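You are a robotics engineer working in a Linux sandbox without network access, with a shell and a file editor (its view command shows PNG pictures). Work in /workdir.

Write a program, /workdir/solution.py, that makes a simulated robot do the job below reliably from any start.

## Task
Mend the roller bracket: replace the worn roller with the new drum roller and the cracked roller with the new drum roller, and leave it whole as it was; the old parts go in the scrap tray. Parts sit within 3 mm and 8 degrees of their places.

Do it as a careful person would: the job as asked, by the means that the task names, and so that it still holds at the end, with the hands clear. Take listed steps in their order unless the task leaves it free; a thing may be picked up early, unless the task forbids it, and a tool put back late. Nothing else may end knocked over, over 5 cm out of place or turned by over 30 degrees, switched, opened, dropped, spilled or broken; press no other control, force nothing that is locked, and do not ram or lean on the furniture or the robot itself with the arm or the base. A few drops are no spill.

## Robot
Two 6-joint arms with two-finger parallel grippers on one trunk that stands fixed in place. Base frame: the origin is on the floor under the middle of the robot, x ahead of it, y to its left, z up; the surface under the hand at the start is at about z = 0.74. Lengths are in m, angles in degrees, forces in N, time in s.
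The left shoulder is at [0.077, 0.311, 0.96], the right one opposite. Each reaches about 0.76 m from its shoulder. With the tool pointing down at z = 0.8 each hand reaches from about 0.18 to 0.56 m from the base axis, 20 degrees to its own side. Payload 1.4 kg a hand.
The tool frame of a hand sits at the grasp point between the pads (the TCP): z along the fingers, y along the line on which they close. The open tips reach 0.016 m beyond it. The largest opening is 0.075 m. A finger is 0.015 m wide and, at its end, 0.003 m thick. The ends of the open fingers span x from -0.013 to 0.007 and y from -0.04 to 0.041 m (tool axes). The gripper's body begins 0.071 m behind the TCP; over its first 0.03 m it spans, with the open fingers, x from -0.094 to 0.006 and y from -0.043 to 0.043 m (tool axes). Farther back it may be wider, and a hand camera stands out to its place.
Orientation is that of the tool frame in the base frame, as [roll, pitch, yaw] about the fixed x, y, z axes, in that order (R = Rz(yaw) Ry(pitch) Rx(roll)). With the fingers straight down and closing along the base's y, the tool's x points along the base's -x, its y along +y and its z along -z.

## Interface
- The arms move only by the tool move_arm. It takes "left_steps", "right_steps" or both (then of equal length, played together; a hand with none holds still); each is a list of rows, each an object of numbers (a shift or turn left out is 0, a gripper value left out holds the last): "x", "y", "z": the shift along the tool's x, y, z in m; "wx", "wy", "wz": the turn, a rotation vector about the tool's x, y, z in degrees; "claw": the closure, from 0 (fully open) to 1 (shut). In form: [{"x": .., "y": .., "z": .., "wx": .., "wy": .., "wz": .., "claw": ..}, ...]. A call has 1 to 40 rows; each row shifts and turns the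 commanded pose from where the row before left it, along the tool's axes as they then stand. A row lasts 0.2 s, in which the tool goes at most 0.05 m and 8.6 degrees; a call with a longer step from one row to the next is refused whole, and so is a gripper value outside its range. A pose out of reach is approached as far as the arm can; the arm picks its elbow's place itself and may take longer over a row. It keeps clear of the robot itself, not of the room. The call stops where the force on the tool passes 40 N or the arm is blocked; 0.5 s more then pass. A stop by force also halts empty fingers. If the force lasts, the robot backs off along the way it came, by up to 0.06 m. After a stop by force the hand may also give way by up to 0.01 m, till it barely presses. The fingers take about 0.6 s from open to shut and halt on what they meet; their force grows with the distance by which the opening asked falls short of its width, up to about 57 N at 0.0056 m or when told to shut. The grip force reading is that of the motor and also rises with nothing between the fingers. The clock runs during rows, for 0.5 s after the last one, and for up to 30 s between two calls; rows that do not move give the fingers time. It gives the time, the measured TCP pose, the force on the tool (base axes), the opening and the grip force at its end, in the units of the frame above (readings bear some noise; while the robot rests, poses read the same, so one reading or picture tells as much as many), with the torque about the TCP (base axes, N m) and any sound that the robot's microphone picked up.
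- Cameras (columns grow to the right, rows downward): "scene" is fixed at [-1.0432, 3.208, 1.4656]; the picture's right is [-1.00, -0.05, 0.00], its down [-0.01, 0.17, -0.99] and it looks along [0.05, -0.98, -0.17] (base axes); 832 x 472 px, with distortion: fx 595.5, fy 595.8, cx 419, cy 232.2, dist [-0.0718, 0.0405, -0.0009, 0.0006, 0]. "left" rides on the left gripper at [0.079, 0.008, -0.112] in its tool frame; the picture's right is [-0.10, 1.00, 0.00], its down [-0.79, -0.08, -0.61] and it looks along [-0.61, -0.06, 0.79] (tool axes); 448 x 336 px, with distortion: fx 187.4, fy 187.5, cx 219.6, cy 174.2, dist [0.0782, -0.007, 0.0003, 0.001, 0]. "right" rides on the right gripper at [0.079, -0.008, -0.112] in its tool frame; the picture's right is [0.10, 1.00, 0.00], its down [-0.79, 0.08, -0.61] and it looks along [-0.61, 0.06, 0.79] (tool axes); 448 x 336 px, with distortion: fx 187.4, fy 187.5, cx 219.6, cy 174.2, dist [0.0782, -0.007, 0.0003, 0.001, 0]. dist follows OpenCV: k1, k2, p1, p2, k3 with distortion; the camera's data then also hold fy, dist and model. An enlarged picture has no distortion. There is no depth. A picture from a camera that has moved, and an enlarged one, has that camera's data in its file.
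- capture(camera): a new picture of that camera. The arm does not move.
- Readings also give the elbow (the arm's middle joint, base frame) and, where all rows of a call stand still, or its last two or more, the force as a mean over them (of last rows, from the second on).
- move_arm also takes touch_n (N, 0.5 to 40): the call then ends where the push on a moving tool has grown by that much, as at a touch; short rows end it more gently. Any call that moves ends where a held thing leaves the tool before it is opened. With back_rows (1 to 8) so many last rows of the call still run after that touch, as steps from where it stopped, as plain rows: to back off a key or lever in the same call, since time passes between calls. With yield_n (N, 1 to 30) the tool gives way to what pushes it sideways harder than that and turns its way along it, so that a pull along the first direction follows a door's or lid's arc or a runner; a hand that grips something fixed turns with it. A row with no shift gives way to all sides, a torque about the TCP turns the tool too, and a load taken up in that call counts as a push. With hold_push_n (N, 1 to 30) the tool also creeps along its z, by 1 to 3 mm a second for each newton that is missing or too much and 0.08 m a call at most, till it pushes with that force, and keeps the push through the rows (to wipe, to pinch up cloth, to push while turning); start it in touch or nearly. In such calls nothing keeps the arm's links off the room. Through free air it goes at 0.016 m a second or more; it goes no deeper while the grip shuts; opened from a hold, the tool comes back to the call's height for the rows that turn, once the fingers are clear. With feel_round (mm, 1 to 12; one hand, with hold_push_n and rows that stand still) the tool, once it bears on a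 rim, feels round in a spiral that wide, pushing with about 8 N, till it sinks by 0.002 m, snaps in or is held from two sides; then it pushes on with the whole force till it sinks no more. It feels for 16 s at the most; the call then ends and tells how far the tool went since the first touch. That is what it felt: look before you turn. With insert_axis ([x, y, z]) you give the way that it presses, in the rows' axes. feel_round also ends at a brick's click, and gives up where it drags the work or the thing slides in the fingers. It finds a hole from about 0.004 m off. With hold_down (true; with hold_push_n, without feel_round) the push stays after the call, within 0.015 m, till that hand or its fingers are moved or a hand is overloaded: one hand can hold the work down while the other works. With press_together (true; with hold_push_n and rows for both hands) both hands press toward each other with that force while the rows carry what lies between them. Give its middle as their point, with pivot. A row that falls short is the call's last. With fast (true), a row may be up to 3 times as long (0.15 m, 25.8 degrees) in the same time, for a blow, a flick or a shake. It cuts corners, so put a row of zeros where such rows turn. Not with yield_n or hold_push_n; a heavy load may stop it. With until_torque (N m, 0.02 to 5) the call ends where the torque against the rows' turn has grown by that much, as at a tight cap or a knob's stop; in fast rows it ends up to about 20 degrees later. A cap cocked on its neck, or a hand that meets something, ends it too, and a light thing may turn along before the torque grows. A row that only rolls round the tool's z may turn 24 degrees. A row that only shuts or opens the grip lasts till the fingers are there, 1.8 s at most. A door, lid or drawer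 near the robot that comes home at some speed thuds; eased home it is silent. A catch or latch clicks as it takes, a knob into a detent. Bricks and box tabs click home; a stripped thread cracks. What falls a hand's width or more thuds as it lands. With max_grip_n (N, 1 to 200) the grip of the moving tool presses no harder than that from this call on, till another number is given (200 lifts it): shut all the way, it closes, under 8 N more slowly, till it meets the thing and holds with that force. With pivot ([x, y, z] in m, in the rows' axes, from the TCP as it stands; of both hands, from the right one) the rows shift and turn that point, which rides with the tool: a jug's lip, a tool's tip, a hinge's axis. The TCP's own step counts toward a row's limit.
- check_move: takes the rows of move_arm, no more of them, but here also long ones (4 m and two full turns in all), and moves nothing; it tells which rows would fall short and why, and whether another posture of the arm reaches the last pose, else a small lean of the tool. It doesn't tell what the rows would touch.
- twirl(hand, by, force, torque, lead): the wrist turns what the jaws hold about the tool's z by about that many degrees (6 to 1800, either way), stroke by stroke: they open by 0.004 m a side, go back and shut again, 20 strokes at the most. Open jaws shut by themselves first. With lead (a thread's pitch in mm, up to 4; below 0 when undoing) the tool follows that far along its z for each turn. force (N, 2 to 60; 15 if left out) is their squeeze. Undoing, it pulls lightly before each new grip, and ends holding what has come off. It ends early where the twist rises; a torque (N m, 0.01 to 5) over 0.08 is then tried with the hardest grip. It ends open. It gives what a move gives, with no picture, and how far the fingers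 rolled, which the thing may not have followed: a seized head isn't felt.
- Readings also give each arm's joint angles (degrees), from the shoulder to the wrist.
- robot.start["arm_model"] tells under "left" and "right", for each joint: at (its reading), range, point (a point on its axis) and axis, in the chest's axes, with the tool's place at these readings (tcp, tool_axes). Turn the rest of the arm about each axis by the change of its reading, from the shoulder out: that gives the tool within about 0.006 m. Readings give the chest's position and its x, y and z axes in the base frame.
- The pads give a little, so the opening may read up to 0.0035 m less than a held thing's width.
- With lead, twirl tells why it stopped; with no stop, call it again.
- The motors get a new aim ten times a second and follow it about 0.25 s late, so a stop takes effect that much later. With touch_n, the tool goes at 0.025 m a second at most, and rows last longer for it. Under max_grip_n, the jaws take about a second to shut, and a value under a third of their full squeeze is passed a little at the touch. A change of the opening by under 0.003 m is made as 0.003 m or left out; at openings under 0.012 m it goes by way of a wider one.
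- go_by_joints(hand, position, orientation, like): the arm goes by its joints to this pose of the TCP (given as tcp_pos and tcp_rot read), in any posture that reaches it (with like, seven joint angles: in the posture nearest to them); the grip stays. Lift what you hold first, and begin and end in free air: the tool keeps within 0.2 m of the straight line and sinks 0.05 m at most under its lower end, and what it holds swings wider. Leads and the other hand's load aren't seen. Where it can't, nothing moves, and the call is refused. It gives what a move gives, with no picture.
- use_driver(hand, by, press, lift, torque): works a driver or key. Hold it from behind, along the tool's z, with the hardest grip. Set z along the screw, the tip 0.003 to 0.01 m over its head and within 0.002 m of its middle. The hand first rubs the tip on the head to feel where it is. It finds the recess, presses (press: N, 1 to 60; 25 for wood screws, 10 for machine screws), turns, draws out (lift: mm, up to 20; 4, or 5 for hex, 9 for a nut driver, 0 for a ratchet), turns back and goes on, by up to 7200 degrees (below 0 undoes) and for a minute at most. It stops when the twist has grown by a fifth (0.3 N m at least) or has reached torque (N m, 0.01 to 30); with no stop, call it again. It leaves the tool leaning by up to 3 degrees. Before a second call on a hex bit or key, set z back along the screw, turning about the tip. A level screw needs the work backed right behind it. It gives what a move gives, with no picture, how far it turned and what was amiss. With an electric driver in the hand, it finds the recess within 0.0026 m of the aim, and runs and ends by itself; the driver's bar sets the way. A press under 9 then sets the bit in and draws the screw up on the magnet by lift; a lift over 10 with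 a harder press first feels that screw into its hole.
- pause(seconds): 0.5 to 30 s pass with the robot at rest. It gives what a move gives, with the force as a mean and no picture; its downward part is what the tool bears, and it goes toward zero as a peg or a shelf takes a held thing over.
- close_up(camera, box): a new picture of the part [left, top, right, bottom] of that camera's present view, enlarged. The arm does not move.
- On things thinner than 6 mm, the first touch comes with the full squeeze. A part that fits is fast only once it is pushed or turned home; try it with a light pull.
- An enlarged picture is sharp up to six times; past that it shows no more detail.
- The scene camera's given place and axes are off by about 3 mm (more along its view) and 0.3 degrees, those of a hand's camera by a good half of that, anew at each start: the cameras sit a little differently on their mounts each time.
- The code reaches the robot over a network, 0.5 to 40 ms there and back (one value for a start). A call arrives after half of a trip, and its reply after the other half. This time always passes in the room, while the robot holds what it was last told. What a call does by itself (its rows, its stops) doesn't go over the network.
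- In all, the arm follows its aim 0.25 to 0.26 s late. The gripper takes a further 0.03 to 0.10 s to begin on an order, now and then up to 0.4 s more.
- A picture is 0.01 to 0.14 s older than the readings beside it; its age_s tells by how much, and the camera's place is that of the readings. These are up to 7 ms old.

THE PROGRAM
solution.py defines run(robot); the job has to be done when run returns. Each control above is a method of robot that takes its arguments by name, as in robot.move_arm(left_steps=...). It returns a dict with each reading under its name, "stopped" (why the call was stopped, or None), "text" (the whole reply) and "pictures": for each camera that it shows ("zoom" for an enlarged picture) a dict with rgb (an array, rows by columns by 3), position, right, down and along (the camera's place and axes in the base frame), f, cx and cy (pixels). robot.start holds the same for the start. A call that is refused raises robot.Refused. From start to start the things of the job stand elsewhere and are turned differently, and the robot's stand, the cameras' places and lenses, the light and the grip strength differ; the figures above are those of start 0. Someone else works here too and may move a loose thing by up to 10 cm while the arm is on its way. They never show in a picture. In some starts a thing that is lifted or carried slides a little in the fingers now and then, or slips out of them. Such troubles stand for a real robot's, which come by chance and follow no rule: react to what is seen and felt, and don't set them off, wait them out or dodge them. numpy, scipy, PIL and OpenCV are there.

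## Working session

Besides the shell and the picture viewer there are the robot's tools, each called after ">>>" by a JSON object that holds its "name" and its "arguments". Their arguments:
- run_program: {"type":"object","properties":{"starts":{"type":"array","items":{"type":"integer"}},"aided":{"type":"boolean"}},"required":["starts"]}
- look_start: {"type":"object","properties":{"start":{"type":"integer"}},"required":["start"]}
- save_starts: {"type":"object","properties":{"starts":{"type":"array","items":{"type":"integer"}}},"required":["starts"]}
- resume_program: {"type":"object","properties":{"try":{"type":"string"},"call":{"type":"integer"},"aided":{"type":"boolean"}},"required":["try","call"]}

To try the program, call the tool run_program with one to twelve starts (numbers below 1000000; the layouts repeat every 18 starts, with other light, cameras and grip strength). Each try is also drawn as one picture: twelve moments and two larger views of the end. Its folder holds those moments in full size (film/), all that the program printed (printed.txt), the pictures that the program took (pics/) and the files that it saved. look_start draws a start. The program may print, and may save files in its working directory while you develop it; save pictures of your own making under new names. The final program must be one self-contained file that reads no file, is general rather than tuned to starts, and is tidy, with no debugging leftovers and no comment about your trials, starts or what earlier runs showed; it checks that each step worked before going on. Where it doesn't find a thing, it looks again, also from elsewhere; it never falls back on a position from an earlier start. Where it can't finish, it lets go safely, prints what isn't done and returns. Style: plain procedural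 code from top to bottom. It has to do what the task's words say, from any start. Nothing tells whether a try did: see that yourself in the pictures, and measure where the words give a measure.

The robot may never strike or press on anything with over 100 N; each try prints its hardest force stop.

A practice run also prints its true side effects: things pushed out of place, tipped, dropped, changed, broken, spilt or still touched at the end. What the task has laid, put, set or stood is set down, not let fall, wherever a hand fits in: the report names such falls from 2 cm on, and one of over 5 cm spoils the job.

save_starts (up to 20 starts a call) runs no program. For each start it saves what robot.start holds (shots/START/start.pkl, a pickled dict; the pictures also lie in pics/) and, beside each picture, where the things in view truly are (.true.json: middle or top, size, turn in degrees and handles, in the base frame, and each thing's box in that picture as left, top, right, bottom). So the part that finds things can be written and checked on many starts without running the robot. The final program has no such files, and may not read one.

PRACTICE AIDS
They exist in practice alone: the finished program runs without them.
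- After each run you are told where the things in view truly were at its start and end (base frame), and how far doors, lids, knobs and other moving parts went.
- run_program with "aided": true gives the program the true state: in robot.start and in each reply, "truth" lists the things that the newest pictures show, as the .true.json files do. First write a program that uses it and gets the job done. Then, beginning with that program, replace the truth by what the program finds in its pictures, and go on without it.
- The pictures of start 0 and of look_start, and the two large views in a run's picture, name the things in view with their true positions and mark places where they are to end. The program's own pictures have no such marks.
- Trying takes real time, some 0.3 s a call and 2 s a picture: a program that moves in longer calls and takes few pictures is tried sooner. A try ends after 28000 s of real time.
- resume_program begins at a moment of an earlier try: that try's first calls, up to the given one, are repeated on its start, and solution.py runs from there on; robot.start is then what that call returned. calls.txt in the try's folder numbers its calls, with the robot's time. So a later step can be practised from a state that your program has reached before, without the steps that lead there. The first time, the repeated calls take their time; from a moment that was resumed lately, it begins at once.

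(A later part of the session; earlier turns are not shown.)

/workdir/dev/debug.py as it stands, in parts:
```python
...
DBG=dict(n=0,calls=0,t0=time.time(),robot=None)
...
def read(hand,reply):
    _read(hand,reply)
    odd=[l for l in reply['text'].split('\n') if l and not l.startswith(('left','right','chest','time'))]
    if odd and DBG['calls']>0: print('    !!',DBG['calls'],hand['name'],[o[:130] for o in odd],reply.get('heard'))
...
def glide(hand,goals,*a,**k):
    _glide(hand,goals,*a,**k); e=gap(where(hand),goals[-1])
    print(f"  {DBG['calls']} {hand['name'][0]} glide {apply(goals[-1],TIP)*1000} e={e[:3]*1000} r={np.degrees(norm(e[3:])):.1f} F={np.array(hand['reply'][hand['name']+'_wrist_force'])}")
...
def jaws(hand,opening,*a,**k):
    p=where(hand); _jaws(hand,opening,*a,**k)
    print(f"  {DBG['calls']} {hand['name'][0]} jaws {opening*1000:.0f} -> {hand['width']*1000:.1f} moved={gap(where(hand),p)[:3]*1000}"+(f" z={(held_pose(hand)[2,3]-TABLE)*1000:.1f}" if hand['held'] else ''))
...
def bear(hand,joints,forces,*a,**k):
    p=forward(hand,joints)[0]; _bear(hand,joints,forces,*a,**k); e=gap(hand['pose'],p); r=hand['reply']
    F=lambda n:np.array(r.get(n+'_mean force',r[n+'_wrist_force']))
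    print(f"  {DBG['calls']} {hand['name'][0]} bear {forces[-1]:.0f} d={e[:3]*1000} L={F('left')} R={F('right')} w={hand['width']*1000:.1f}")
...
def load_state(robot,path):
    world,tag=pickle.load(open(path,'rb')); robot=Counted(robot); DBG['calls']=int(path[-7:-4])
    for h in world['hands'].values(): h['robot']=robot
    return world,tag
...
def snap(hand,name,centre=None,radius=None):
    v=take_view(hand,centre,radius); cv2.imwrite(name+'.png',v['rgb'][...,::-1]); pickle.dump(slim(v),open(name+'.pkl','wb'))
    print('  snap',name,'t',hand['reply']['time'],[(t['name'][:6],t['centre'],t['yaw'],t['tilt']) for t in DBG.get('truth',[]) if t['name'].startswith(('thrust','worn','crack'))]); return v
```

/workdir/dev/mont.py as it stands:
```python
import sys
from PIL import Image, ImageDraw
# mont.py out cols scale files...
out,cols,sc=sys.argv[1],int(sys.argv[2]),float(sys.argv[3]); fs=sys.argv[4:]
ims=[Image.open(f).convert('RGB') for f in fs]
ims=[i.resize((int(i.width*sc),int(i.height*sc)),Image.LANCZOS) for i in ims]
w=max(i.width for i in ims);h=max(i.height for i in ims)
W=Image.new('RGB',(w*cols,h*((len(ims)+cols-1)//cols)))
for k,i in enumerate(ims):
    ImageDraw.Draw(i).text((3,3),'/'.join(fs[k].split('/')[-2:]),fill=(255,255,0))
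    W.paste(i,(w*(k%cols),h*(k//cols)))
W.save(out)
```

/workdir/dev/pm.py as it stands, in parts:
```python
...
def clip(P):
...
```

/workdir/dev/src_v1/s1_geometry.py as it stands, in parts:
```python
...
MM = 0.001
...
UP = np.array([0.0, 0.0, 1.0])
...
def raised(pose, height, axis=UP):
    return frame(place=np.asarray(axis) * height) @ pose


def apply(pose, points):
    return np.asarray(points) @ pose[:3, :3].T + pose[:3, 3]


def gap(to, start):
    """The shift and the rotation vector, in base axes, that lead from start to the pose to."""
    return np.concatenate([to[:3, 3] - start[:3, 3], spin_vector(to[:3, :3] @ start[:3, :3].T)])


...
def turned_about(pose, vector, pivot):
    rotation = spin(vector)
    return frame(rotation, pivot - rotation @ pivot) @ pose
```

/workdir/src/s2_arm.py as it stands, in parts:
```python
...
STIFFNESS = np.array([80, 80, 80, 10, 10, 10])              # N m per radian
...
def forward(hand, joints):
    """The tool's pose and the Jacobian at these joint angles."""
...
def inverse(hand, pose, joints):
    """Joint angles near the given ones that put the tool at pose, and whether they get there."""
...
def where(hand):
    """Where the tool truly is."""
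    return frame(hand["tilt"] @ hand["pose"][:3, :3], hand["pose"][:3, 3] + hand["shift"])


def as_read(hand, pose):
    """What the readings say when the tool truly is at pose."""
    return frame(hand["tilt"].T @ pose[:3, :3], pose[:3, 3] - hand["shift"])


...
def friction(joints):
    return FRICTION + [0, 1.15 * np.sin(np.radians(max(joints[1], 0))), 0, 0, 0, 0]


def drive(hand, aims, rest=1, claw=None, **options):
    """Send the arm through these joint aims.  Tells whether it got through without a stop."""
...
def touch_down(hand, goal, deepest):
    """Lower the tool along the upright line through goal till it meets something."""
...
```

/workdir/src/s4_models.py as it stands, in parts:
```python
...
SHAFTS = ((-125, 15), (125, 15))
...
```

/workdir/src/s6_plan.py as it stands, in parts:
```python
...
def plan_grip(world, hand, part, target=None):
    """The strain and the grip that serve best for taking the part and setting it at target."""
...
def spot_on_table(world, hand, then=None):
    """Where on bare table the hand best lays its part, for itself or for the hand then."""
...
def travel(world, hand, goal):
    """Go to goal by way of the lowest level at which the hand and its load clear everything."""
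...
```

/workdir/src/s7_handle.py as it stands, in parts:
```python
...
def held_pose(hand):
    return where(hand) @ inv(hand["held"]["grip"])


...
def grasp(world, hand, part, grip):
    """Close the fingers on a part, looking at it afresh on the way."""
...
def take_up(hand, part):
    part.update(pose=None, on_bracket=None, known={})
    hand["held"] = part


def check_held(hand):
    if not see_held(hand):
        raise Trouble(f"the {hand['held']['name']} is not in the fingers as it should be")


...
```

```bash
cd /workdir; cat src/s7_handle.py src/s8_job.py
```

```text
# ------------------------------------------------------------------------------------ looking

def adopt(hand, pose, height, level):
    """Take a fitted pose of something that stands upright at this height: its lean and its rise
    are errors of the hand's readings.  Gives the thing's pose."""
    if level:
        turn = np.cross(pose[:3, 2], UP)
        pose = turned_about(pose, turn, where(hand)[:3, 3])
        hand["tilt"] = spin(turn) @ hand["tilt"]
    hand["shift"] = hand["shift"] + UP * (height - pose[2, 3])
    return upright((*pose[:2, 3], height), yaw_of(pose))


def screens_in(world, hand, view, part=None):
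    """The solids in the view that may hide the part (or, with no part, the bracket)."""
    screens = list(view["screens"])
    for other in world["hands"].values():
        if other is not hand and norm(where(other)[:3, 3] - where(hand)[:3, 3]) < 0.3:
            screens += [solid(apply(where(other), corners)) for corners in gripper_corners(other["width"])]
    others = [(other, other["pose"]) for other in loose_parts(world) if other is not part]
    if hand["held"] is not None and hand["held"] is not part:
        others.append((hand["held"], view["tool"] @ inv(hand["held"]["grip"])))
    for other, pose in others:
        screens += placed(SHAPES[other["kind"]], pose)["solids"]
    if part is not None:
        screens += placed(bracket_shape(world), world["bracket"])["solids"]
    return screens


def see_bracket(world, hand, view, reach):
    """Bring the bracket's pose and the hand's tilt up to date.  Tells whether it was seen."""
    shape, prior = bracket_shape(world), world["bracket"]
    screens = screens_in(world, hand, view)
    starts = [prior] + sweep(view, shape, [prior], reach, 7, 3)
    pose, score = best_fit(view, shape, starts, (8, 8, 6, 1.5, 1.5, 3), screens, (6, 4, 3, 2, 1.5, 1.2))
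    if score < 0.45:
        return False
    world["bracket"] = adopt(hand, pose, TABLE, True)
    aim_view(hand, view)
    return True


def see_loose(world, hand, part, view, reach):
    """Bring a loose part's pose up to date.  Tells whether it was seen."""
    shape, prior = SHAPES[part["kind"]], part["pose"]
    big = part["kind"] == "roller"
    turns = (-12, 0, 12) if part["kind"] == "clip" else (0,)
    starts = [prior] + sweep(view, shape, [prior @ upright(yaw=yaw) for yaw in turns], reach, 7, 3)
    leeway = (8, 8, 6, 1.2, 1.2, 0.1) if big else (6, 6, 2.5, 0.5, 0.5, 12 if len(turns) > 1 else 0.1)
    pose, score = best_fit(view, shape, starts, leeway, screens_in(world, hand, view, part), (6, 4, 3, 2, 1.5, 1.2))
    if score < 0.42:
        return False
    part["pose"] = adopt(hand, pose, prior[2, 3], big)
    return True


def held_pose(hand):
    return where(hand) @ inv(hand["held"]["grip"])


def see_held(hand):
    """Bring up to date how the part sits in the fingers.  Tells whether it was seen there."""
    part = hand["held"]
    if hand["width"] < 0.6 * part["width"]:
        return False
    prior = held_pose(hand)
    view = take_view(hand, apply(prior, UP * part["height"] / 2), part["radius"] + 0.014)
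    ahead = np.cross(view["tool"][:3, 1], prior[:3, 2])
    ahead /= norm(ahead)
    own = frame(np.column_stack([ahead, np.cross(prior[:3, 2], ahead), prior[:3, 2]]), prior[:3, 3])
    shape = placed(SHAPES[part["kind"]], inv(own) @ prior)
    starts = [own @ frame(place=(x * MM, 0, z * MM)) for x, z in ((0, 0), (3, 0), (-3, 0), (0, -3), (0, 3))]
    pose, score = best_fit(view, shape, starts, (3, 1, 2, 1, 4, 3 if part["kind"] == "clip" else 0.1),
                           view["screens"], (5, 3, 2, 1.5, 1.2))
    if score < 0.42:
        return False
    part["grip"] = inv(pose @ inv(own) @ prior) @ view["tool"]
    return True


def see_tray(world, hand):
    """Bring the pose of the scrap tray and of what lies in it up to date."""
    pose, old = search_tray([take_view(hand)], 0.25), world["tray"]
    if pose is None:
        raise Trouble("the scrap tray was not seen")
    pose = upright(pose[:3, 3], yaw_of(old) + wrapped(yaw_of(pose) - yaw_of(old), 180))
    for part in world["parts"]:
        if part["scrapped"]:
            part["pose"] = pose @ inv(old) @ part["pose"]
    world["tray"] = pose


def shows_on_shaft(world, hand, part, view):
    """Whether the view shows the part where it belongs on its shaft."""
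    shape, pose = SHAPES[part["kind"]], pose_of(world, part)
    found, score = fit(view, shape, pose, pose, (1, 1, 2, 1, 1, 5), screens_in(world, hand, view), (3, 2, 1.5, 1.2))
    return score > 0.42 and norm(gap(found, pose)[:3]) < 0.003


def look(world, hand, part, reach):
    """Look closely at a part where it is believed to be."""
    pose = pose_of(world, part)
    if part["on_bracket"] is not None:
        view = take_view(hand, np.array([*pose[:2, 3], TABLE + 0.035]), 0.075)
        seen = see_bracket(world, hand, view, reach)
    else:
        view = take_view(hand, apply(pose, UP * part["height"] / 2), part["radius"] + reach + 0.008)
        seen = see_loose(world, hand, part, view, reach)
    if not seen:
        raise Trouble(f"the {part['name']} is not where it was")
    return view


def lookouts(world, centre):
    """Hands and their poses for looking at the table about centre, the most telling first."""
    found = []
    for hand in world["hands"].values():
        for x, y in ((0, 0), (-0.1, 0), (0.1, 0), (0, 0.13), (0, -0.13)):
            tip = np.array([max(centre[0] + x, 0.32), centre[1] + y, TABLE + 0.2])
            reach = tip[:2] - hand["points"][0, :2]
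            tip[:2] -= reach * max(0, 1 - 0.44 / norm(reach))
            pose = stance(tip, np.degrees(np.arctan2(reach[1], reach[0])), 8)
            if strain(hand, pose, OPENING, obstacles(world), 0.01) < np.inf:
                found.append((np.hypot(x, y) + 0.3 * norm(reach), hand, pose))
    return [entry[1:] for entry in sorted(found, key=lambda entry: entry[0])[:6]]


def search_part(world, hand, part):
    """Scan the table under the hand for a loose part, piece by piece.  Gives its pose or None."""
    shape, clip = SHAPES[part["kind"]], part["kind"] == "clip"
    others = [other for other in loose_parts(world) if other is not part]
    best = (0.5, None)
    for x in (-0.075, 0.01, 0.095):
        for y in (-0.1, 0, 0.1):
            centre = np.array([*where(hand)[:2, 3] + (x, y), TABLE + TRAY_FLOOR / 2])
            view = take_view(hand, centre, 0.06 + part["radius"])
            starts = [upright(centre, yaw) for yaw in (range(0, 120, 15) if clip else (0,))]
            pose, score = best_fit(view, shape, sweep(view, shape, starts, 0.06, 5, 4),
                                   (8, 8, 6, 1, 1, 10 if clip else 0.1), screens_in(world, hand, view, part))
            if score > best[0] and all(norm(gap(pose, other["pose"])[:2]) > other["radius"] for other in others):
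                if part["kind"] != "roller" or is_blue(view, pose) == part["name"].startswith("new"):
                    best = (score, upright((*pose[:2, 3], TABLE), yaw_of(pose)))
    return best[1]


def relocate_bracket(world, hand):
    """Find the bracket in a whole picture, should someone have moved it.  Tells if it was seen."""
    view = take_view(hand)
    pose, score = search_bracket(world, view, yaw_of(world["bracket"]) + np.arange(-40, 41, 8))
    if score > 0.42:
        world["bracket"] = adopt(hand, pose, TABLE, True)
    return score > 0.42


def find(world, part):
    """Look for a part that is not where it was believed to be, from one place after another."""
    for hand, pose in lookouts(world, pose_of(world, part)[:3, 3]):
        park(world, other_hand(world, hand))
        travel(world, hand, pose)
        if relocate_bracket(world, hand) and part["shaft"] is not None:
            before = part["on_bracket"]
            if before is None:
                part["on_bracket"] = seat(SHAFTS[part["shaft"]], SEATS[part["kind"]])
            view = take_view(hand, np.array([*pose_of(world, part)[:2, 3], TABLE + 0.035]), 0.075)
            if see_bracket(world, hand, view, 0.02) and shows_on_shaft(world, hand, part, view):
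                part.update(pose=None, known={})
                return
            part["on_bracket"] = before
        pose = search_part(world, hand, part)
        if pose is not None:
            part.update(pose=pose, on_bracket=None, known={})
            return
    raise Trouble(f"the {part['name']} was not found")


# ------------------------------------------------------------------------------------ handling

def over_shaft(part):
    """How far a part has to rise to be clear of its shaft."""
    return 0 if part["on_bracket"] is None else SHAFT_TOP * MM - part["on_bracket"][2, 3]


def grasp(world, hand, part, grip):
    """Close the fingers on a part, looking at it afresh on the way."""
    def goal(height):
        return raised(pose_of(world, part) @ grip, height)

    over = max(part["height"], over_shaft(part)) - part["above"]
    jaws(hand, part["opening"])
    hand["tilt"], hand["shift"] = part["known"].get(hand["name"], (hand["tilt"], hand["shift"]))
    travel(world, hand, goal(over + 0.035))
    look(world, hand, part, 0.03)
    glide(hand, [goal(over + 0.02), goal(over + 0.008)], 0.008)
    look(world, hand, part, 0.008)
    settle(hand, goal(over + 0.008), (0.002, 0.004))
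    glide(hand, [goal(-0.0005)], 0.005, free=False)
    look(world, hand, part, 0.005)
    settle(hand, goal(0), (0.0016, 0.0014), tries=5)
    part["grip"] = inv(pose_of(world, part)) @ where(hand)
    jaws(hand, 0)
    if abs(hand["width"] - part["width"] + 0.001) > 0.0035:
        raise Trouble(f"the fingers missed the {part['name']}")


def take_up(hand, part):
    part.update(pose=None, on_bracket=None, known={})
    hand["held"] = part


def check_held(hand):
    if not see_held(hand):
        raise Trouble(f"the {hand['held']['name']} is not in the fingers as it should be")


def let_go(hand, part, rise):
    jaws(hand, part["opening"])
    hand["held"] = None
    glide(hand, [raised(where(hand), rise)], 0.01)


def lift(world, hand, part, grip):
    """Take a part and draw it straight up, clear of its shaft if it is on one."""
    grasp(world, hand, part, grip)
    rise = over_shaft(part) + 0.018
    take_up(hand, part)
    glide(hand, [raised(where(hand), rise)], 0.005, free=False)


def pull_off(world, hand, clip, grip):
    """Pull a clip off its shaft while the other hand holds the bracket down by the idler pulley."""
    helper, pulley = other_hand(world, hand), make_part("idler pulley")
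    pulley["on_bracket"] = seat(IDLER, SEATS["roller"])
    grasp(world, helper, pulley, plan_steadying(world, helper, pulley, pose_of(world, clip) @ grip))
    steady = helper["joints"]
    bear(helper, steady, np.linspace(0, -32, 9)[1:])
    try:
        grasp(world, hand, clip, grip)
        joints, start = hand["joints"], where(hand)
        for force in range(8, 45, 3):
            bear(hand, joints, [force - 1.5, force], rest=1)
            if where(hand)[2, 3] - start[2, 3] > 0.018 + 0.00045 * force:
                break
        else:
            bear(hand, joints, np.linspace(force, 0, 7))
            raise Trouble("the clip did not come off")
        take_up(hand, clip)
        glide(hand, [raised(start, where(hand)[2, 3] - start[2, 3])])
    finally:
        bear(helper, steady, np.linspace(-32, 0, 7)[1:])
        let_go(helper, pulley, 0.07)
        park(world, helper)


def set_down(world, hand, pose):
    """Stand the held part at pose, let go of it and see that it stands there."""
    part = hand["held"]
    travel(world, hand, raised(pose @ part["grip"], 0.025))
    check_held(hand)
    if not touch_down(hand, raised(pose @ part["grip"], 0.002), 0.03):
        raise Trouble(f"nothing was felt under the {part['name']}")
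    jaws(hand, 0)
    part["pose"] = adopt(hand, held_pose(hand), pose[2, 3], False)
    let_go(hand, part, part["height"] + 0.02)
    look(world, hand, part, 0.008)
    part["known"] = {hand["name"]: (hand["tilt"], hand["shift"])}


def scrap(world, hand):
    """Stand the held roller in the scrap tray."""
    part = hand["held"]
    travel(world, hand, raised(spot_in_tray(world, hand) @ part["grip"], 0.07))
    see_tray(world, hand)
    set_down(world, hand, spot_in_tray(world, hand))
    part["scrapped"] = True


def fit_on(world, hand, shaft):
    """Put the held part on a shaft, down to its seat, and press it home if it is a clip."""
    part = hand["held"]
    part["shaft"] = shaft
    pose = best_setting(world, hand, part, part["grip"], world["bracket"] @ seat(SHAFTS[shaft], SEATS[part["kind"]]))[1]
    if pose is None:
        raise Trouble(f"the shaft is out of reach with the {part['name']}")
    home = inv(world["bracket"]) @ pose
    entry = SHAFT_TOP * MM - home[2, 3]

    def goal(height):
        return raised(world["bracket"] @ home, height) @ part["grip"]

    def see(reach):
        check_held(hand)
        view = take_view(hand, apply(world["bracket"] @ home, UP * (entry - 0.02)), 0.08)
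        if not see_bracket(world, hand, view, reach):
            raise Trouble("the bracket is not where it was")

    def seated():
        jaws(hand, 0)
        return "snap" in hand["heard"] or held_pose(hand)[2, 3] - TABLE - home[2, 3] < 0.003 + 0.1 * entry

    travel(world, hand, goal(entry + 0.028))
    see(0.03)
    glide(hand, [goal(entry + 0.016), goal(entry + 0.006)], 0.005)
    see(0.008)
    settle(hand, goal(entry + 0.005), (0.0007, 0.003), inv(part["grip"])[:3, 3])
    hand["heard"] = ""
    touch_down(hand, goal(entry - 0.006), entry + 0.004)
    for _ in range(2):
        if not seated():
            feel_for_hole(hand)
            touch_down(hand, where(hand), entry)
    if not seated():
        raise Trouble(f"the {part['name']} did not go down the shaft")
    if part["kind"] == "clip":
        joints, force = hand["joints"], 2
        while "snap" not in hand["heard"] and force < 38:
            force += 4
            bear(hand, joints, [2 - force, -force])
        bear(hand, joints, np.linspace(-force, 0, 6))
    part["on_bracket"] = home
    let_go(hand, part, entry + 0.02)
    if not shows_on_shaft(world, hand, part, look(world, hand, part, 0.008)):
        raise Trouble(f"the {part['name']} does not show on its seat")


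# ------------------------------------------------------------------------------------ the job

def holder(world, part):
    return next((hand for hand in world["hands"].values() if hand["held"] is part), None)


def recover(world, part):
    """After a mishap: get the hands clear, keep the part if it is still held, or else find it."""
    for hand in world["hands"].values():
        if hand["held"] is part and (part["on_bracket"] is not None or hand["width"] < 0.6 * part["width"]):
            part["pose"] = upright((*held_pose(hand)[:2, 3], TABLE))
            hand["held"] = None
        if hand["held"] is None:
            jaws(hand, max(part["opening"], hand["width"]))
        if where(hand)[2, 3] < TABLE + 0.11:
            glide(hand, [raised(where(hand), TABLE + 0.12 - where(hand)[2, 3])], 0.008, free=False)
    if holder(world, part) is None:
        find(world, part)
    else:
        relocate_bracket(world, holder(world, part))


def advance(world, part, to):
    """Take the part one stage towards its place.  Tells whether it has got there."""
    if to == part["shaft"] and part["on_bracket"] is not None and part["kind"] != "clip":
        return True
    target = None
    if to == "tray":
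        target = raised(world["tray"], TRAY_FLOOR)
    elif to != "aside":
        target = world["bracket"] @ seat(SHAFTS[to], SEATS[part["kind"]])
    hand, relay = holder(world, part), False
    if hand is None:
        hand, grip, relay = plan_route(world, part, target)
        park(world, other_hand(world, hand))
        (pull_off if part["kind"] == "clip" and part["on_bracket"] is not None else lift)(world, hand, part, grip)
        check_held(hand)
    elif target is not None:
        relay = best_setting(world, hand, part, part["grip"], target)[1] is None
    if relay or to == "aside":
        set_down(world, hand, spot_on_table(world, hand, other_hand(world, hand) if relay else None))
    elif to == "tray":
        scrap(world, hand)
    else:
        fit_on(world, hand, to)
    return not relay


def bring(world, part, to):
    """Bring a part "aside" on the table, to the scrap "tray" or onto the shaft of that number."""
    upset = False
    for _ in range(8):
        try:
            if upset:
                recover(world, part)
                upset = False
            if advance(world, part, to):
                return
        except Trouble as trouble:
            print(f"Trying again: {trouble}.")
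            upset = True
    raise Trouble(f"the {part['name']} could not be brought to its place")


def replace_roller(world, shaft):
    clip, spacer, old = (part for part in world["parts"] if part["shaft"] == shaft)
    spares = [part for part in world["parts"] if part["shaft"] is None]
    new = min(spares, key=lambda part: part["pose"][0, 3])
    for part, to in ((clip, "aside"), (spacer, "aside"), (old, "tray"), (new, shaft), (spacer, shaft), (clip, shaft)):
        bring(world, part, to)


def stand_clear(world):
    """Lay down whatever is still held and take both hands away."""
    for hand in world["hands"].values():
        if hand["held"] is not None:
            set_down(world, hand, spot_on_table(world, hand))
        park(world, hand)


def run(robot):
    world = dict(hands={name: make_hand(robot, name) for name in ("left", "right")},
                 bracket=None, tray=None, bare=None, parts=[])
    olds = ["worn roller", "cracked roller"]
    for shaft, old in enumerate(olds):
        world["parts"] += [make_part(name, shaft=shaft) for name in ("clip", "spacer", old)]
    try:
        survey(world)
        for shaft in range(len(SHAFTS)):
            replace_roller(world, shaft)
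            olds.pop(0)
    except Trouble as trouble:
        print(f"Not done: replacing the {' and the '.join(olds)}, because {trouble}.")
    stand_clear(world)
```

```bash
cd /workdir; cat dev/debug.py dev/lib.py dev/x5.py dev/mk.sh; ls runs/019_start39 runs/019_start39/pics | head -60
```

```text
import pickle,time,sys
np.set_printoptions(suppress=True,precision=1,linewidth=200)
DBG=dict(n=0,calls=0,t0=time.time(),robot=None)
class Counted:
    def __init__(s,r): s.r=r; s.start=r.start; s.Refused=r.Refused
    def __getattr__(s,k):
        f=getattr(s.r,k)
        def g(*a,**kw):
            DBG['calls']+=1; r=f(*a,**kw)
            if 'truth' in r: DBG['truth']=r['truth']
            return r
        return g
def overlay(v,items,screens,sc=1.5):
    im=cv2.resize(v['rgb'],None,fx=sc,fy=sc,interpolation=cv2.INTER_CUBIC)
    im=(255*(im/255.)**0.8).astype(np.uint8)
    for (sh,T),col in zip(items,[(0,255,0),(255,0,255)]):
        _,uv,n=seen_edges(v,sh,T,screens)
        for u in uv: cv2.circle(im,tuple(np.round(((u+0.5)*sc-0.5)*8).astype(int)),6,col,-1,cv2.LINE_AA,3)
    return im
def slim(v): return {k:x for k,x in v.items() if k not in('tone','tensor','maps','im')}
_take_view=take_view
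def take_view(hand,*a,**k):
    v=_take_view(hand,*a,**k); v['n']=DBG['calls']; return v
_best_fit=best_fit
def best_fit(view,shape,starts,leeway,screens,*a):
    pose,score=_best_fit(view,shape,starts,leeway,screens,*a)
    who=sys._getframe(1).f_code.co_name
    if pose is not None and who.startswith(('see_','search_')):
        e=gap(pose,starts[0]); k=len(seen_edges(view,shape,pose,screens)[0]); who=who.replace('see_','')
        print(f"    v{view['n']} {who} {score:.2f}/{k} d={e[:3]*1000} r={np.degrees(e[3:])}")
        cv2.imwrite(f"v{view['n']:03d}_{who}.jpg",overlay(view,[(shape,pose)],screens)[...,::-1])
        pickle.dump(dict(view=slim(view),shape=shape,starts=starts,pose=pose,leeway=leeway,screens=screens,truth=DBG.get('truth')),open(f"v{view['n']:03d}_{who}.pkl",'wb'))
    return pose,score
_fit=fit
def fit(view,shape,pose,*a):
    p,s=_fit(view,shape,pose,*a)
    if sys._getframe(1).f_code.co_name=='shows_on_shaft': print(f"    v{view['n']} onshaft {s:.2f} d={gap(p,pose)[:3]*1000} r={np.degrees(gap(p,pose)[3:])}")
    return p,s
_read=read
def read(hand,reply):
    _read(hand,reply)
    odd=[l for l in reply['text'].split('\n') if l and not l.startswith(('left','right','chest','time'))]
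    if odd and DBG['calls']>0: print('    !!',DBG['calls'],hand['name'],[o[:130] for o in odd],reply.get('heard'))
_glide=glide
def glide(hand,goals,*a,**k):
    _glide(hand,goals,*a,**k); e=gap(where(hand),goals[-1])
    print(f"  {DBG['calls']} {hand['name'][0]} glide {apply(goals[-1],TIP)*1000} e={e[:3]*1000} r={np.degrees(norm(e[3:])):.1f} F={np.array(hand['reply'][hand['name']+'_wrist_force'])}")
_settle=settle
def settle(hand,goal,within,point=TIP,**k):
    n=DBG['calls']; e0=apply(where(hand),point)-apply(goal,point); ok=_settle(hand,goal,within,point,**k)
    if DBG['calls']>n: print(f"  {DBG['calls']} {hand['name'][0]} settle {DBG['calls']-n} {e0*1000} -> {(apply(where(hand),point)-apply(goal,point))*1000} r={np.degrees(gap(where(hand),goal)[3:])} {ok}")
    return ok
_jaws=jaws
def jaws(hand,opening,*a,**k):
    p=where(hand); _jaws(hand,opening,*a,**k)
    print(f"  {DBG['calls']} {hand['name'][0]} jaws {opening*1000:.0f} -> {hand['width']*1000:.1f} moved={gap(where(hand),p)[:3]*1000}"+(f" z={(held_pose(hand)[2,3]-TABLE)*1000:.1f}" if hand['held'] else ''))
_bear=bear
def bear(hand,joints,forces,*a,**k):
    p=forward(hand,joints)[0]; _bear(hand,joints,forces,*a,**k); e=gap(hand['pose'],p); r=hand['reply']
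    F=lambda n:np.array(r.get(n+'_mean force',r[n+'_wrist_force']))
    print(f"  {DBG['calls']} {hand['name'][0]} bear {forces[-1]:.0f} d={e[:3]*1000} L={F('left')} R={F('right')} w={hand['width']*1000:.1f}")
def save_state(world,tag):
    H=world['hands']; keep={n:(h['robot'],h['reply']) for n,h in H.items()}
    for h in H.values(): h['robot']=None; h['reply']={k:v for k,v in h['reply'].items() if k!='pictures'}
    pickle.dump((world,tag),open(f"state{DBG['calls']:03d}.pkl",'wb'))
    for n,h in H.items(): h['robot'],h['reply']=keep[n]
def load_state(robot,path):
    world,tag=pickle.load(open(path,'rb')); robot=Counted(robot); DBG['calls']=int(path[-7:-4])
    for h in world['hands'].values(): h['robot']=robot
    return world,tag
def traced(name):
    f=globals()[name]
    def g(world,part,*a):
        idx=[p is part for p in world['parts']].index(True)
        print('#',name,part['name'],*a,'call',DBG['calls'],'real',round(time.time()-DBG['t0']),'cpu',round(time.process_time())); save_state(world,(name,idx,*a))
        return f(world,part,*a)
    globals()[name]=g
for _n in('advance','recover'): traced(_n)
_plan_route=plan_route
def plan_route(world,part,target):
    h,g,r=_plan_route(world,part,target); print('  route',h['name'],'relay' if r else '','lean',round(np.degrees(np.arccos(-g[2,2])))); return h,g,r
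_see_tray=see_tray
def see_tray(world,hand):
    o=world['tray']; _see_tray(world,hand); t=world['tray']; print('    tray',t[:2,3]*1000,round(yaw_of(t)),'was',o[:2,3]*1000,round(yaw_of(o)))
_run=run
def run(robot):
    _run(Counted(robot)); print((' '*99+'\n')*20+'calls',DBG['calls'],'real',round(time.time()-DBG['t0']))
def snap(hand,name,centre=None,radius=None):
    v=take_view(hand,centre,radius); cv2.imwrite(name+'.png',v['rgb'][...,::-1]); pickle.dump(slim(v),open(name+'.pkl','wb'))
    print('  snap',name,'t',hand['reply']['time'],[(t['name'][:6],t['centre'],t['yaw'],t['tilt']) for t in DBG.get('truth',[]) if t['name'].startswith(('thrust','worn','crack'))]); return v
import pickle,glob,time,sys
exec(''.join(open(f).read() for f in sorted(glob.glob('/workdir/src/s[1-9]*.py'))))
np.set_printoptions(suppress=True,precision=2,linewidth=200)
LAY=pickle.load(open('/workdir/dev/layouts.pkl','rb'))
def overlay(v,items,sc=2,screens=None):
    im=cv2.resize(v['rgb'],None,fx=sc,fy=sc,interpolation=cv2.INTER_CUBIC)
    im=(255*(im/255.)**0.8).astype(np.uint8)
    for (sh,T),col in zip(items,[(0,255,0),(255,0,255),(255,255,0),(0,255,255)]*3):
        _,uv,n=seen_edges(v,sh,T,v['screens'] if screens is None else screens)
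        for u in uv: cv2.circle(im,tuple(np.round(((u+0.5)*sc-0.5)*8).astype(int)),6,col,-1,cv2.LINE_AA,3)
    return im
def sheet(ims,cols,name='/tmp/m1.png',size=None):
    if size: ims=[cv2.resize(i,None,fx=size/i.shape[1],fy=size/i.shape[1],interpolation=cv2.INTER_AREA) for i in ims]
    h=max(i.shape[0] for i in ims);w=max(i.shape[1] for i in ims)
    W=np.zeros((h*((len(ims)+cols-1)//cols),w*cols,3),np.uint8)
    for k,i in enumerate(ims): W[h*(k//cols):h*(k//cols)+i.shape[0],w*(k%cols):w*(k%cols)+i.shape[1]]=i
    cv2.imwrite(name,W[...,::-1])
def load_survey(d):
    S=pickle.load(open(d+'/survey.pkl','rb'))
    class R: start=S['start']
    H={n:make_hand(R,n) for n in('left','right')}
    V={n:[] for n in H}
    for n,v in S['views']: V[n].append(aim_view(H[n],make_view(v)))
    return H,V,LAY[int(d.split('start')[1])%18]
def run(robot):
    W,tag=load_state(robot,'/workdir/runs/017_start39/state082.pkl'); L=W['hands']['left']; R=W['hands']['right']; old=W['parts'][2]
    grip=plan_grip(W,L,old)[1]; grasp(W,L,old,grip); take_up(L,old)
    c=lambda: apply(W['bracket'],np.array([*SHAFTS[0],25])*MM)
    start=where(L)
    glide(L,[raised(start,0.036)],0.005,free=False); snap(L,'s_up',c(),0.04)
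    for i in range(5):
        read(L,L['robot'].pause(seconds=(5,5,10,20,30)[i])); snap(L,f's_wait{i}',c(),0.04)
#!/bin/bash
cd /workdir; cat src/s[1-9]*.py dev/debug.py "$@" > solution.py; python3 -m py_compile solution.py
runs/019_start39:
calls.txt
film
film.png
pics
printed.txt
s_up.pkl
s_up.png
s_wait0.pkl
s_wait0.png
s_wait1.pkl
s_wait1.png
s_wait2.pkl
s_wait2.png
s_wait3.pkl
s_wait3.png
s_wait4.pkl
s_wait4.png
solution.py
v085_bracket.jpg
v085_bracket.pkl
v087_bracket.jpg
v087_bracket.pkl
v090_bracket.jpg
v090_bracket.pkl

runs/019_start39/pics:
101_zoom.json
101_zoom.png
105_zoom.json
105_zoom.png
107_zoom.json
107_zoom.png
111_zoom.json
111_zoom.png
114_zoom.json
114_zoom.png
117_zoom.json
117_zoom.png
119_zoom.json
119_zoom.png
122_zoom.json
122_zoom.png
125_zoom.json
125_zoom.png
128_zoom.json
128_zoom.png
```

```bash
cd /workdir/runs/019_start39; cat printed.txt | head -50; python3 ../../dev/mont.py /tmp/m1.png 3 1 s_up.png s_wait0.png s_wait1.png s_wait2.png s_wait3.png s_wait4.png
```

```text
  83 l jaws 75 -> 74.9 moved=[-0.5  0.3 -0.5]
  84 l glide [350.9 138.6 849. ] e=[ 0.3 -1.3  0.6] r=0.4 F=[-4.4  3.2 -1.3]
    v85 bracket 0.64/523 d=[1.1 1.7 0.3] r=[ 0.  -0.2  0.1]
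  86 l glide [351.4 140.2 822. ] e=[-2.1  0.2 -0.5] r=0.3 F=[-0.4 -0.9  2.5]
    v87 bracket 0.63/536 d=[1.2 0.4 0.5] r=[-0.2 -0.1  0.1]
  88 l settle 1 [-2.9 -0.4 -0.4] -> [-1.7 -0.5  0.1] r=[ 0.3  0.1 -0.1] True
  89 l glide [352.1 140.9 769.5] e=[-1.6 -0.4 -1.1] r=0.6 F=[-0.2 -1.2  1.7]
    v90 bracket 0.61/340 d=[-0.7 -0.6 -0.8] r=[ 0.1  0.3 -0. ]
  91 l jaws 0 -> 56.2 moved=[ 0.3 -0.3  0.5]
  92 l glide [350.7 140.3 805.2] e=[-0.3  0.2 -1. ] r=0.1 F=[-0.5 -0.3 -4.7]
  snap s_up t 136.4 [('worn r', [0.351, 0.142, 0.812], -59.0, 0), ('cracke', [0.48, -0.073, 0.778], -59.0, 0)]
  snap s_wait0 t 141.9 [('worn r', [0.351, 0.142, 0.812], -59.0, 0), ('cracke', [0.48, -0.073, 0.778], -59.0, 0)]
  snap s_wait1 t 147.4 [('worn r', [0.351, 0.142, 0.812], -59.0, 0), ('cracke', [0.48, -0.073, 0.778], -59.0, 0)]
  snap s_wait2 t 158.0 [('worn r', [0.351, 0.142, 0.812], -59.0, 0), ('cracke', [0.48, -0.073, 0.778], -59.0, 0)]
  snap s_wait3 t 178.5 [('worn r', [0.351, 0.142, 0.812], -59.0, 0), ('cracke', [0.48, -0.073, 0.778], -59.0, 0)]
  snap s_wait4 t 209.1 [('worn r', [0.351, 0.142, 0.813], -59.0, 0), ('cracke', [0.48, -0.073, 0.778], -59.0, 0)]
```

View /tmp/m1.png

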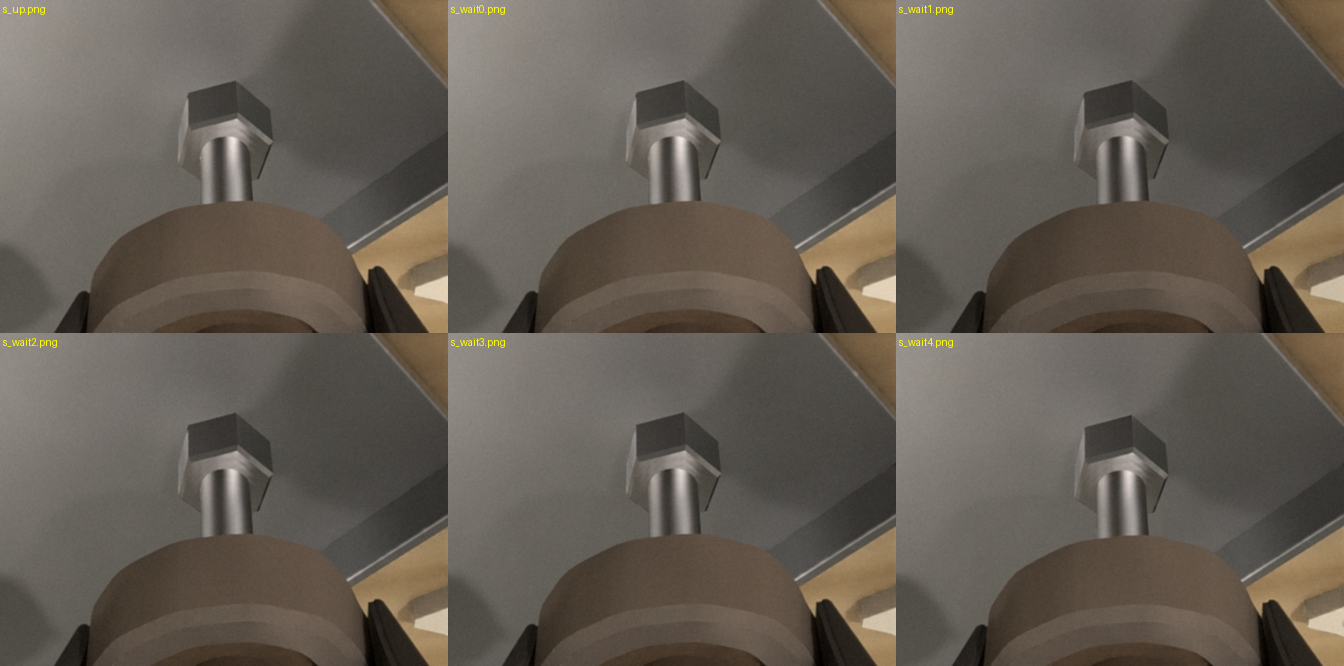

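```bash
cd /workdir; cat > dev/x6.py <<'EOF'
def work(hand, poses, force):
    joints=hand['joints']; aims=[]; 
    for pose in poses:
        new=inverse(hand,as_read(hand,pose),joints)[0]
        per=np.degrees(forward(hand,new)[1].T[:,:3]@hand['tilt'][2]/STIFFNESS)
        aims.append(new+hand['sag']+force*per+np.clip((new-joints)/0.15,-1,1)*friction(new)); joints=new
    drive(hand,aims,2); r=hand['reply']
    print('  work',DBG['calls'],'e',gap(where(hand),poses[-1])[:3]*1000,np.degrees(gap(where(hand),poses[-1])[3:]),'F',r[hand['name']+'_wrist_force'])
def run(robot):
    W,tag=load_state(robot,'/workdir/runs/017_start39/state082.pkl'); L=W['hands']['left']; R=W['hands']['right']; old=W['parts'][2]
    grip=plan_grip(W,L,old)[1]; grasp(W,L,old,grip); take_up(L,old)
    c=lambda: apply(W['bracket'],np.array([*SHAFTS[0],25])*MM)
    start=where(L)
    def stuck(name):
        glide(L,[raised(start,0.036)],0.005,free=False); snap(L,name,c(),0.04)
        return not any(t['name'].startswith('thrust') and norm(np.array(t['centre'][:2])-c()[:2])<0.02 for t in DBG['truth'])
    # press only
    j=L['joints']; bear(L,j,np.linspace(0,-15,6)); bear(L,j,np.linspace(-15,0,6))
    if not stuck('s_press'): return
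    # twist
    glide(L,[raised(start,-0.001)],0.005,free=False)
    work(L,[turned_about(start,UP*np.radians(a),c()) for a in (0,0,5,10,15,10,5,0,-5,-10,-15,-10,-5,0)],-8); jaws(L,0)
    if not stuck('s_twist'): return
    # shake on the shaft
    glide(L,[raised(start,0.02)],0.005,free=False)
    d=where(L)[2,:3]
    row=lambda s: dict(zip('xyz',map(float,d*s)))
    read(L,L['robot'].move_arm(left_steps=[row(.025),row(-.05),row(.05),row(-.05),row(.05),row(-.05),row(.025),{'x':0.}],fast=True))
    if not stuck('s_shake'): return
    # table slide
    glide(L,[raised(start,0.075)],0.005,free=False)
    pose=spot_on_table(W,L); travel(W,L,raised(pose@old['grip'],0.025)); check_held(L)
    touch_down(L,raised(pose@old['grip'],0.005),0.03); jaws(L,0); s=where(L); p=held_pose(L)[:3,3]
    snap(L,'s_table',p,0.05)
    back=s[:3,0]*[1,1,0]; back/=norm(back)
    work(L,[raised(s,a,back) for a in (0,0,.005,.01,.015,.02,.025,.03,.035)],-8); jaws(L,0)
    snap(L,'s_slid',p,0.05)
    glide(L,[raised(where(L),0.04)],0.005,free=False); snap(L,'s_lifted',p,0.05)
EOF
dev/mk.sh dev/x6.py
```

```text
(no output)
```

>>> {"name": "resume_program", "arguments": {"try": "017_start39", "call": 82, "aided": true}}

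```text
start 39: the program ran to its end; ended at 176 s after 36 calls; force stops 0; side effects: dr worn l is still touched; picture: runs/020_start39/film.png
truly, at the start (base frame, m): roller bracket middle [0.403, 0.027, 0.777], turned -59.0 degrees; drum roller middle [0.499, 0.298, 0.761], turned -90.0 degrees; brass spacer middle [0.352, 0.142, 0.798], turned -59.0 degrees; idler pulley middle [0.39, 0.019, 0.778], turned -59.0 degrees; brass spacer middle [0.39, 0.019, 0.798], turned -59.0 degrees; drum roller middle [0.593, 0.299, 0.761], turned -90.0 degrees; brass spacer middle [0.48, -0.073, 0.798], turned -59.0 degrees; roller clip middle [0.355, 0.144, 0.807], turned -59.0 degrees; roller clip middle [0.393, 0.021, 0.807], turned -59.0 degrees; roller clip middle [0.483, -0.071, 0.807], turned -59.0 degrees; worn roller middle [0.352, 0.142, 0.778], turned -59.0 degrees; cracked roller middle [0.48, -0.073, 0.778], turned -59.0 degrees; scrap top [0.545, -0.25, 0.744], turned -90.0 degrees; scrap tray middle [0.545, -0.25, 0.755], turned -90.0 degrees; spares tray middle [0.546, 0.298, 0.746], turned -90.0 degrees; guest tray middle [0.455, 0.02, 0.59], turned -90.0 degrees
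truly, at the end (base frame, m): roller bracket middle [0.403, 0.027, 0.777], turned -59.0 degrees; drum roller middle [0.499, 0.298, 0.761], turned -90.0 degrees; brass spacer middle [0.328, 0.243, 0.743], turned -47.0 degrees; thrust washer middle [0.39, 0.019, 0.759], turned -59.0 degrees; idler pulley middle [0.39, 0.019, 0.778], turned -59.0 degrees; brass spacer middle [0.39, 0.019, 0.798], turned -59.0 degrees; drum roller middle [0.593, 0.299, 0.761], turned -90.0 degrees; brass spacer middle [0.48, -0.073, 0.798], turned -59.0 degrees; roller clip middle [0.436, 0.203, 0.744], turned -69.0 degrees; roller clip middle [0.393, 0.021, 0.807], turned -59.0 degrees; roller clip middle [0.483, -0.071, 0.807], turned -59.0 degrees; worn roller middle [0.363, 0.283, 0.799], turned -48.0 degrees; cracked roller middle [0.48, -0.073, 0.778], turned -59.0 degrees; scrap top [0.545, -0.25, 0.744], turned -90.0 degrees; spares tray middle [0.546, 0.298, 0.746], turned -90.0 degrees; toiletry tray middle [0.455, 0.235, 0.583], turned -90.0 degrees
0.2] r=[ 0.  -0.1 -0.2] True
  89 l glide [352.1 141.3 769.5] e=[-1.   0.9 -1. ] r=0.4 F=[-0.4 -1.3  2.4]
    v90 bracket 0.61/337 d=[-0.6 -1.5 -0. ] r=[-0.1  0.3 -0.1]
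  92 l settle 2 [-0.8  2.3 -1.6] -> [-0.6  0.2  0.1] r=[0.2 0.1 0. ] True
  93 l jaws 0 -> 56.2 moved=[ 0.  -0.5  0.1]
  94 l bear -15 d=[-1.3  0.4 -1.7] L=[ 0.1  0.7 13.3] R=[-4.3  3.5 -3.7] w=56.2
  95 l bear 0 d=[ 0.2  0.7 -0.2] L=[-1.7  0.7  0.8] R=[-4.3  3.2 -3.6] w=56.2
  96 l glide [351.3 139.6 806.2] e=[ 0.2 -0.1 -2. ] r=0.2 F=[-0.2  0.4 -4.7]
  snap s_press t 142.7 [('thrust', [0.39, 0.019, 0.759], -59.0, 0), ('worn r', [0.352, 0.142, 0.811], -59.0, 0), ('cracke', [0.48, -0.073, 0.778], -59.0, 0)]
  98 l glide [351.3 139.6 769.2] e=[0.  0.2 0.1] r=0.2 F=[0.7 0.6 6.7]
  work 99 e [-0.1 -0.1 -1.3] [ 0.3  0.6 -0.6] F [-4.7, 3.0, 11.8]
  100 l jaws 0 -> 56.2 moved=[ 0.5 -0.5  1.3] z=21.0
  101 l glide [351.3 139.6 806.2] e=[ 0.8  0.7 -2.3] r=0.2 F=[ 1.   0.2 -5.1]
  snap s_twist t 152.9 [('thrust', [0.39, 0.019, 0.759], -59.0, 0), ('worn r', [0.352, 0.142, 0.811], -59.0, 0), ('cracke', [0.48, -0.073, 0.778], -59.0, 0)]
  103 l glide [351.3 139.6 790.2] e=[-0.4 -0.2 -1.6] r=0.3 F=[1.5 0.4 3.2]
  105 l glide [351.3 139.6 806.2] e=[ 0.7  0.8 -3. ] r=0.3 F=[-0.4  1.  -4.2]
  snap s_shake t 158.3 [('thrust', [0.39, 0.019, 0.759], -59.0, 0), ('worn r', [0.351, 0.142, 0.81], -59.0, 0), ('cracke', [0.48, -0.073, 0.778], -59.0, 0)]
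  107 l glide [351.3 139.6 845.2] e=[ 0.1  0.7 -3.5] r=0.4 F=[ 0.6  0.8 -5.4]
  108 l glide [394.3 280.1 774.1] e=[-3.7  1.8 -3.3] r=1.1 F=[ 0.2 -0.1  2. ]
    v109 held 0.58/178 d=[-0.   0.   0.6] r=[ 0.4 -0.2 -0. ]
  110 l glide [394.4 280.1 753.5] e=[-1.1 -0.5 -1.9] r=0.8 F=[0.2 0.  4.9]
  111 l glide [394.4 280.1 745.7] e=[1.1 0.5 5.7] r=0.2 F=[-0.8 -0.5 10.9]
  112 l jaws 0 -> 56.2 moved=[ 0.4 -0.5  0.6] z=3.4
  snap s_table t 169.2 [('thrust', [0.39, 0.019, 0.759], -59.0, 0), ('worn r', [0.393, 0.282, 0.76], -48.0, 2), ('cracke', [0.48, -0.073, 0.778], -59.0, 0)]
  work 114 e [ 4.3  1.2 -0.5] [-0.2 -0.8 -0.1] F [4.0, 0.1, 2.9]
  115 l jaws 0 -> 56.2 moved=[0.6 0.7 0.1] z=3.2
  snap s_slid t 173.6 [('thrust', [0.39, 0.019, 0.759], -59.0, 0), ('worn r', [0.363, 0.283, 0.76], -48.0, 1), ('cracke', [0.48, -0.073, 0.778], -59.0, 0)]
  117 l glide [366.  281.8 791.6] e=[ 0.8  0.  -0.3] r=0.2 F=[ 1.3 -0.3 -4.4]
  snap s_lifted t 176.2 [('thrust', [0.39, 0.019, 0.759], -59.0, 0), ('worn r', [0.363, 0.283, 0.799], -48.0, 1), ('cracke', [0.48, -0.073, 0.778], -59.0, 0)]
```

```bash
cd /workdir/runs/020_start39; python3 ../../dev/mont.py /tmp/m1.png 3 1 s_press.png s_twist.png s_shake.png s_table.png s_slid.png s_lifted.png; cat calls.txt | tail -30 | cut -c1-200
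```

```text
89 131.9 s move_arm
90 131.9 s close_up
91 133.3 s move_arm
92 134.4 s move_arm
93 136.2 s move_arm
94 138.3 s move_arm
95 140.4 s move_arm
96 142.7 s move_arm
97 142.7 s close_up
98 145.1 s move_arm
99 148.8 s move_arm
100 150.5 s move_arm
101 152.9 s move_arm
102 152.9 s close_up
103 154.2 s move_arm
104 156.3 s move_arm
105 158.3 s move_arm
106 158.3 s close_up
107 160.8 s move_arm
108 164.1 s move_arm
109 164.1 s close_up
110 166.1 s move_arm
111 167.4 s move_arm
112 169.2 s move_arm
113 169.2 s close_up
114 171.9 s move_arm
115 173.6 s move_arm
116 173.6 s close_up
117 176.2 s move_arm
118 176.2 s close_up
```

View /tmp/m1.png

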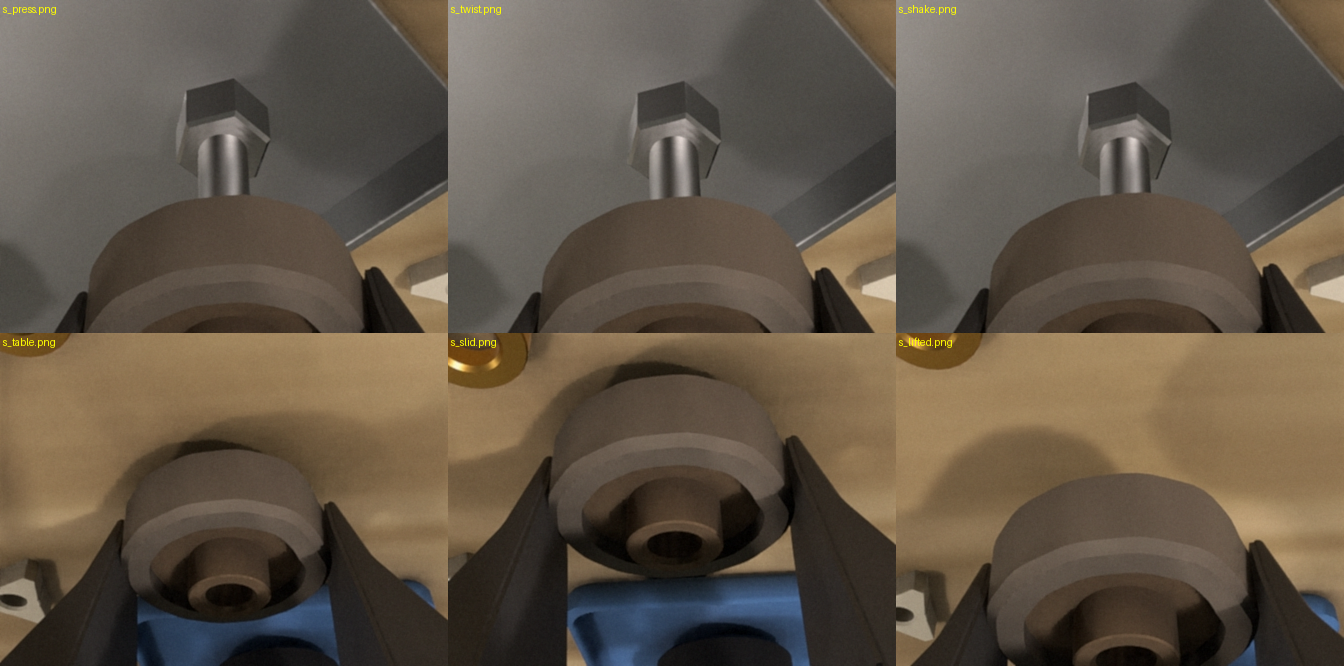

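```bash
cd /workdir/runs/018_start36; cat printed.txt | cut -c1-260 | head -60; diff <(sed -n '/^def run(robot):/,$p' solution.py | tail -25) /dev/null | cut -c1-220
```

```text
1,9d0
< def run(robot):
<     R=make_hand(robot,'right')
<     glide(R,[stance((0.5,-0.02,0.90),15,45)],0.04,8)
<     v=take_view(R); cv2.imwrite('whole.png',v['rgb'][...,::-1])
<     glide(R,[stance((0.5,-0.02,0.97),15,40)],0.04,8)
<     v=take_view(R); cv2.imwrite('whole2.png',v['rgb'][...,::-1])
<     for i,y in enumerate((0.09,0,-0.1)):
<         for j,z in enumerate((0.92,0.82)):
<             v=take_view(R,np.array([0.73,y-0.01,z]),0.075); cv2.imwrite(f'leaf{j}{i}.png',v['rgb'][::-1,::-1,::-1])
```

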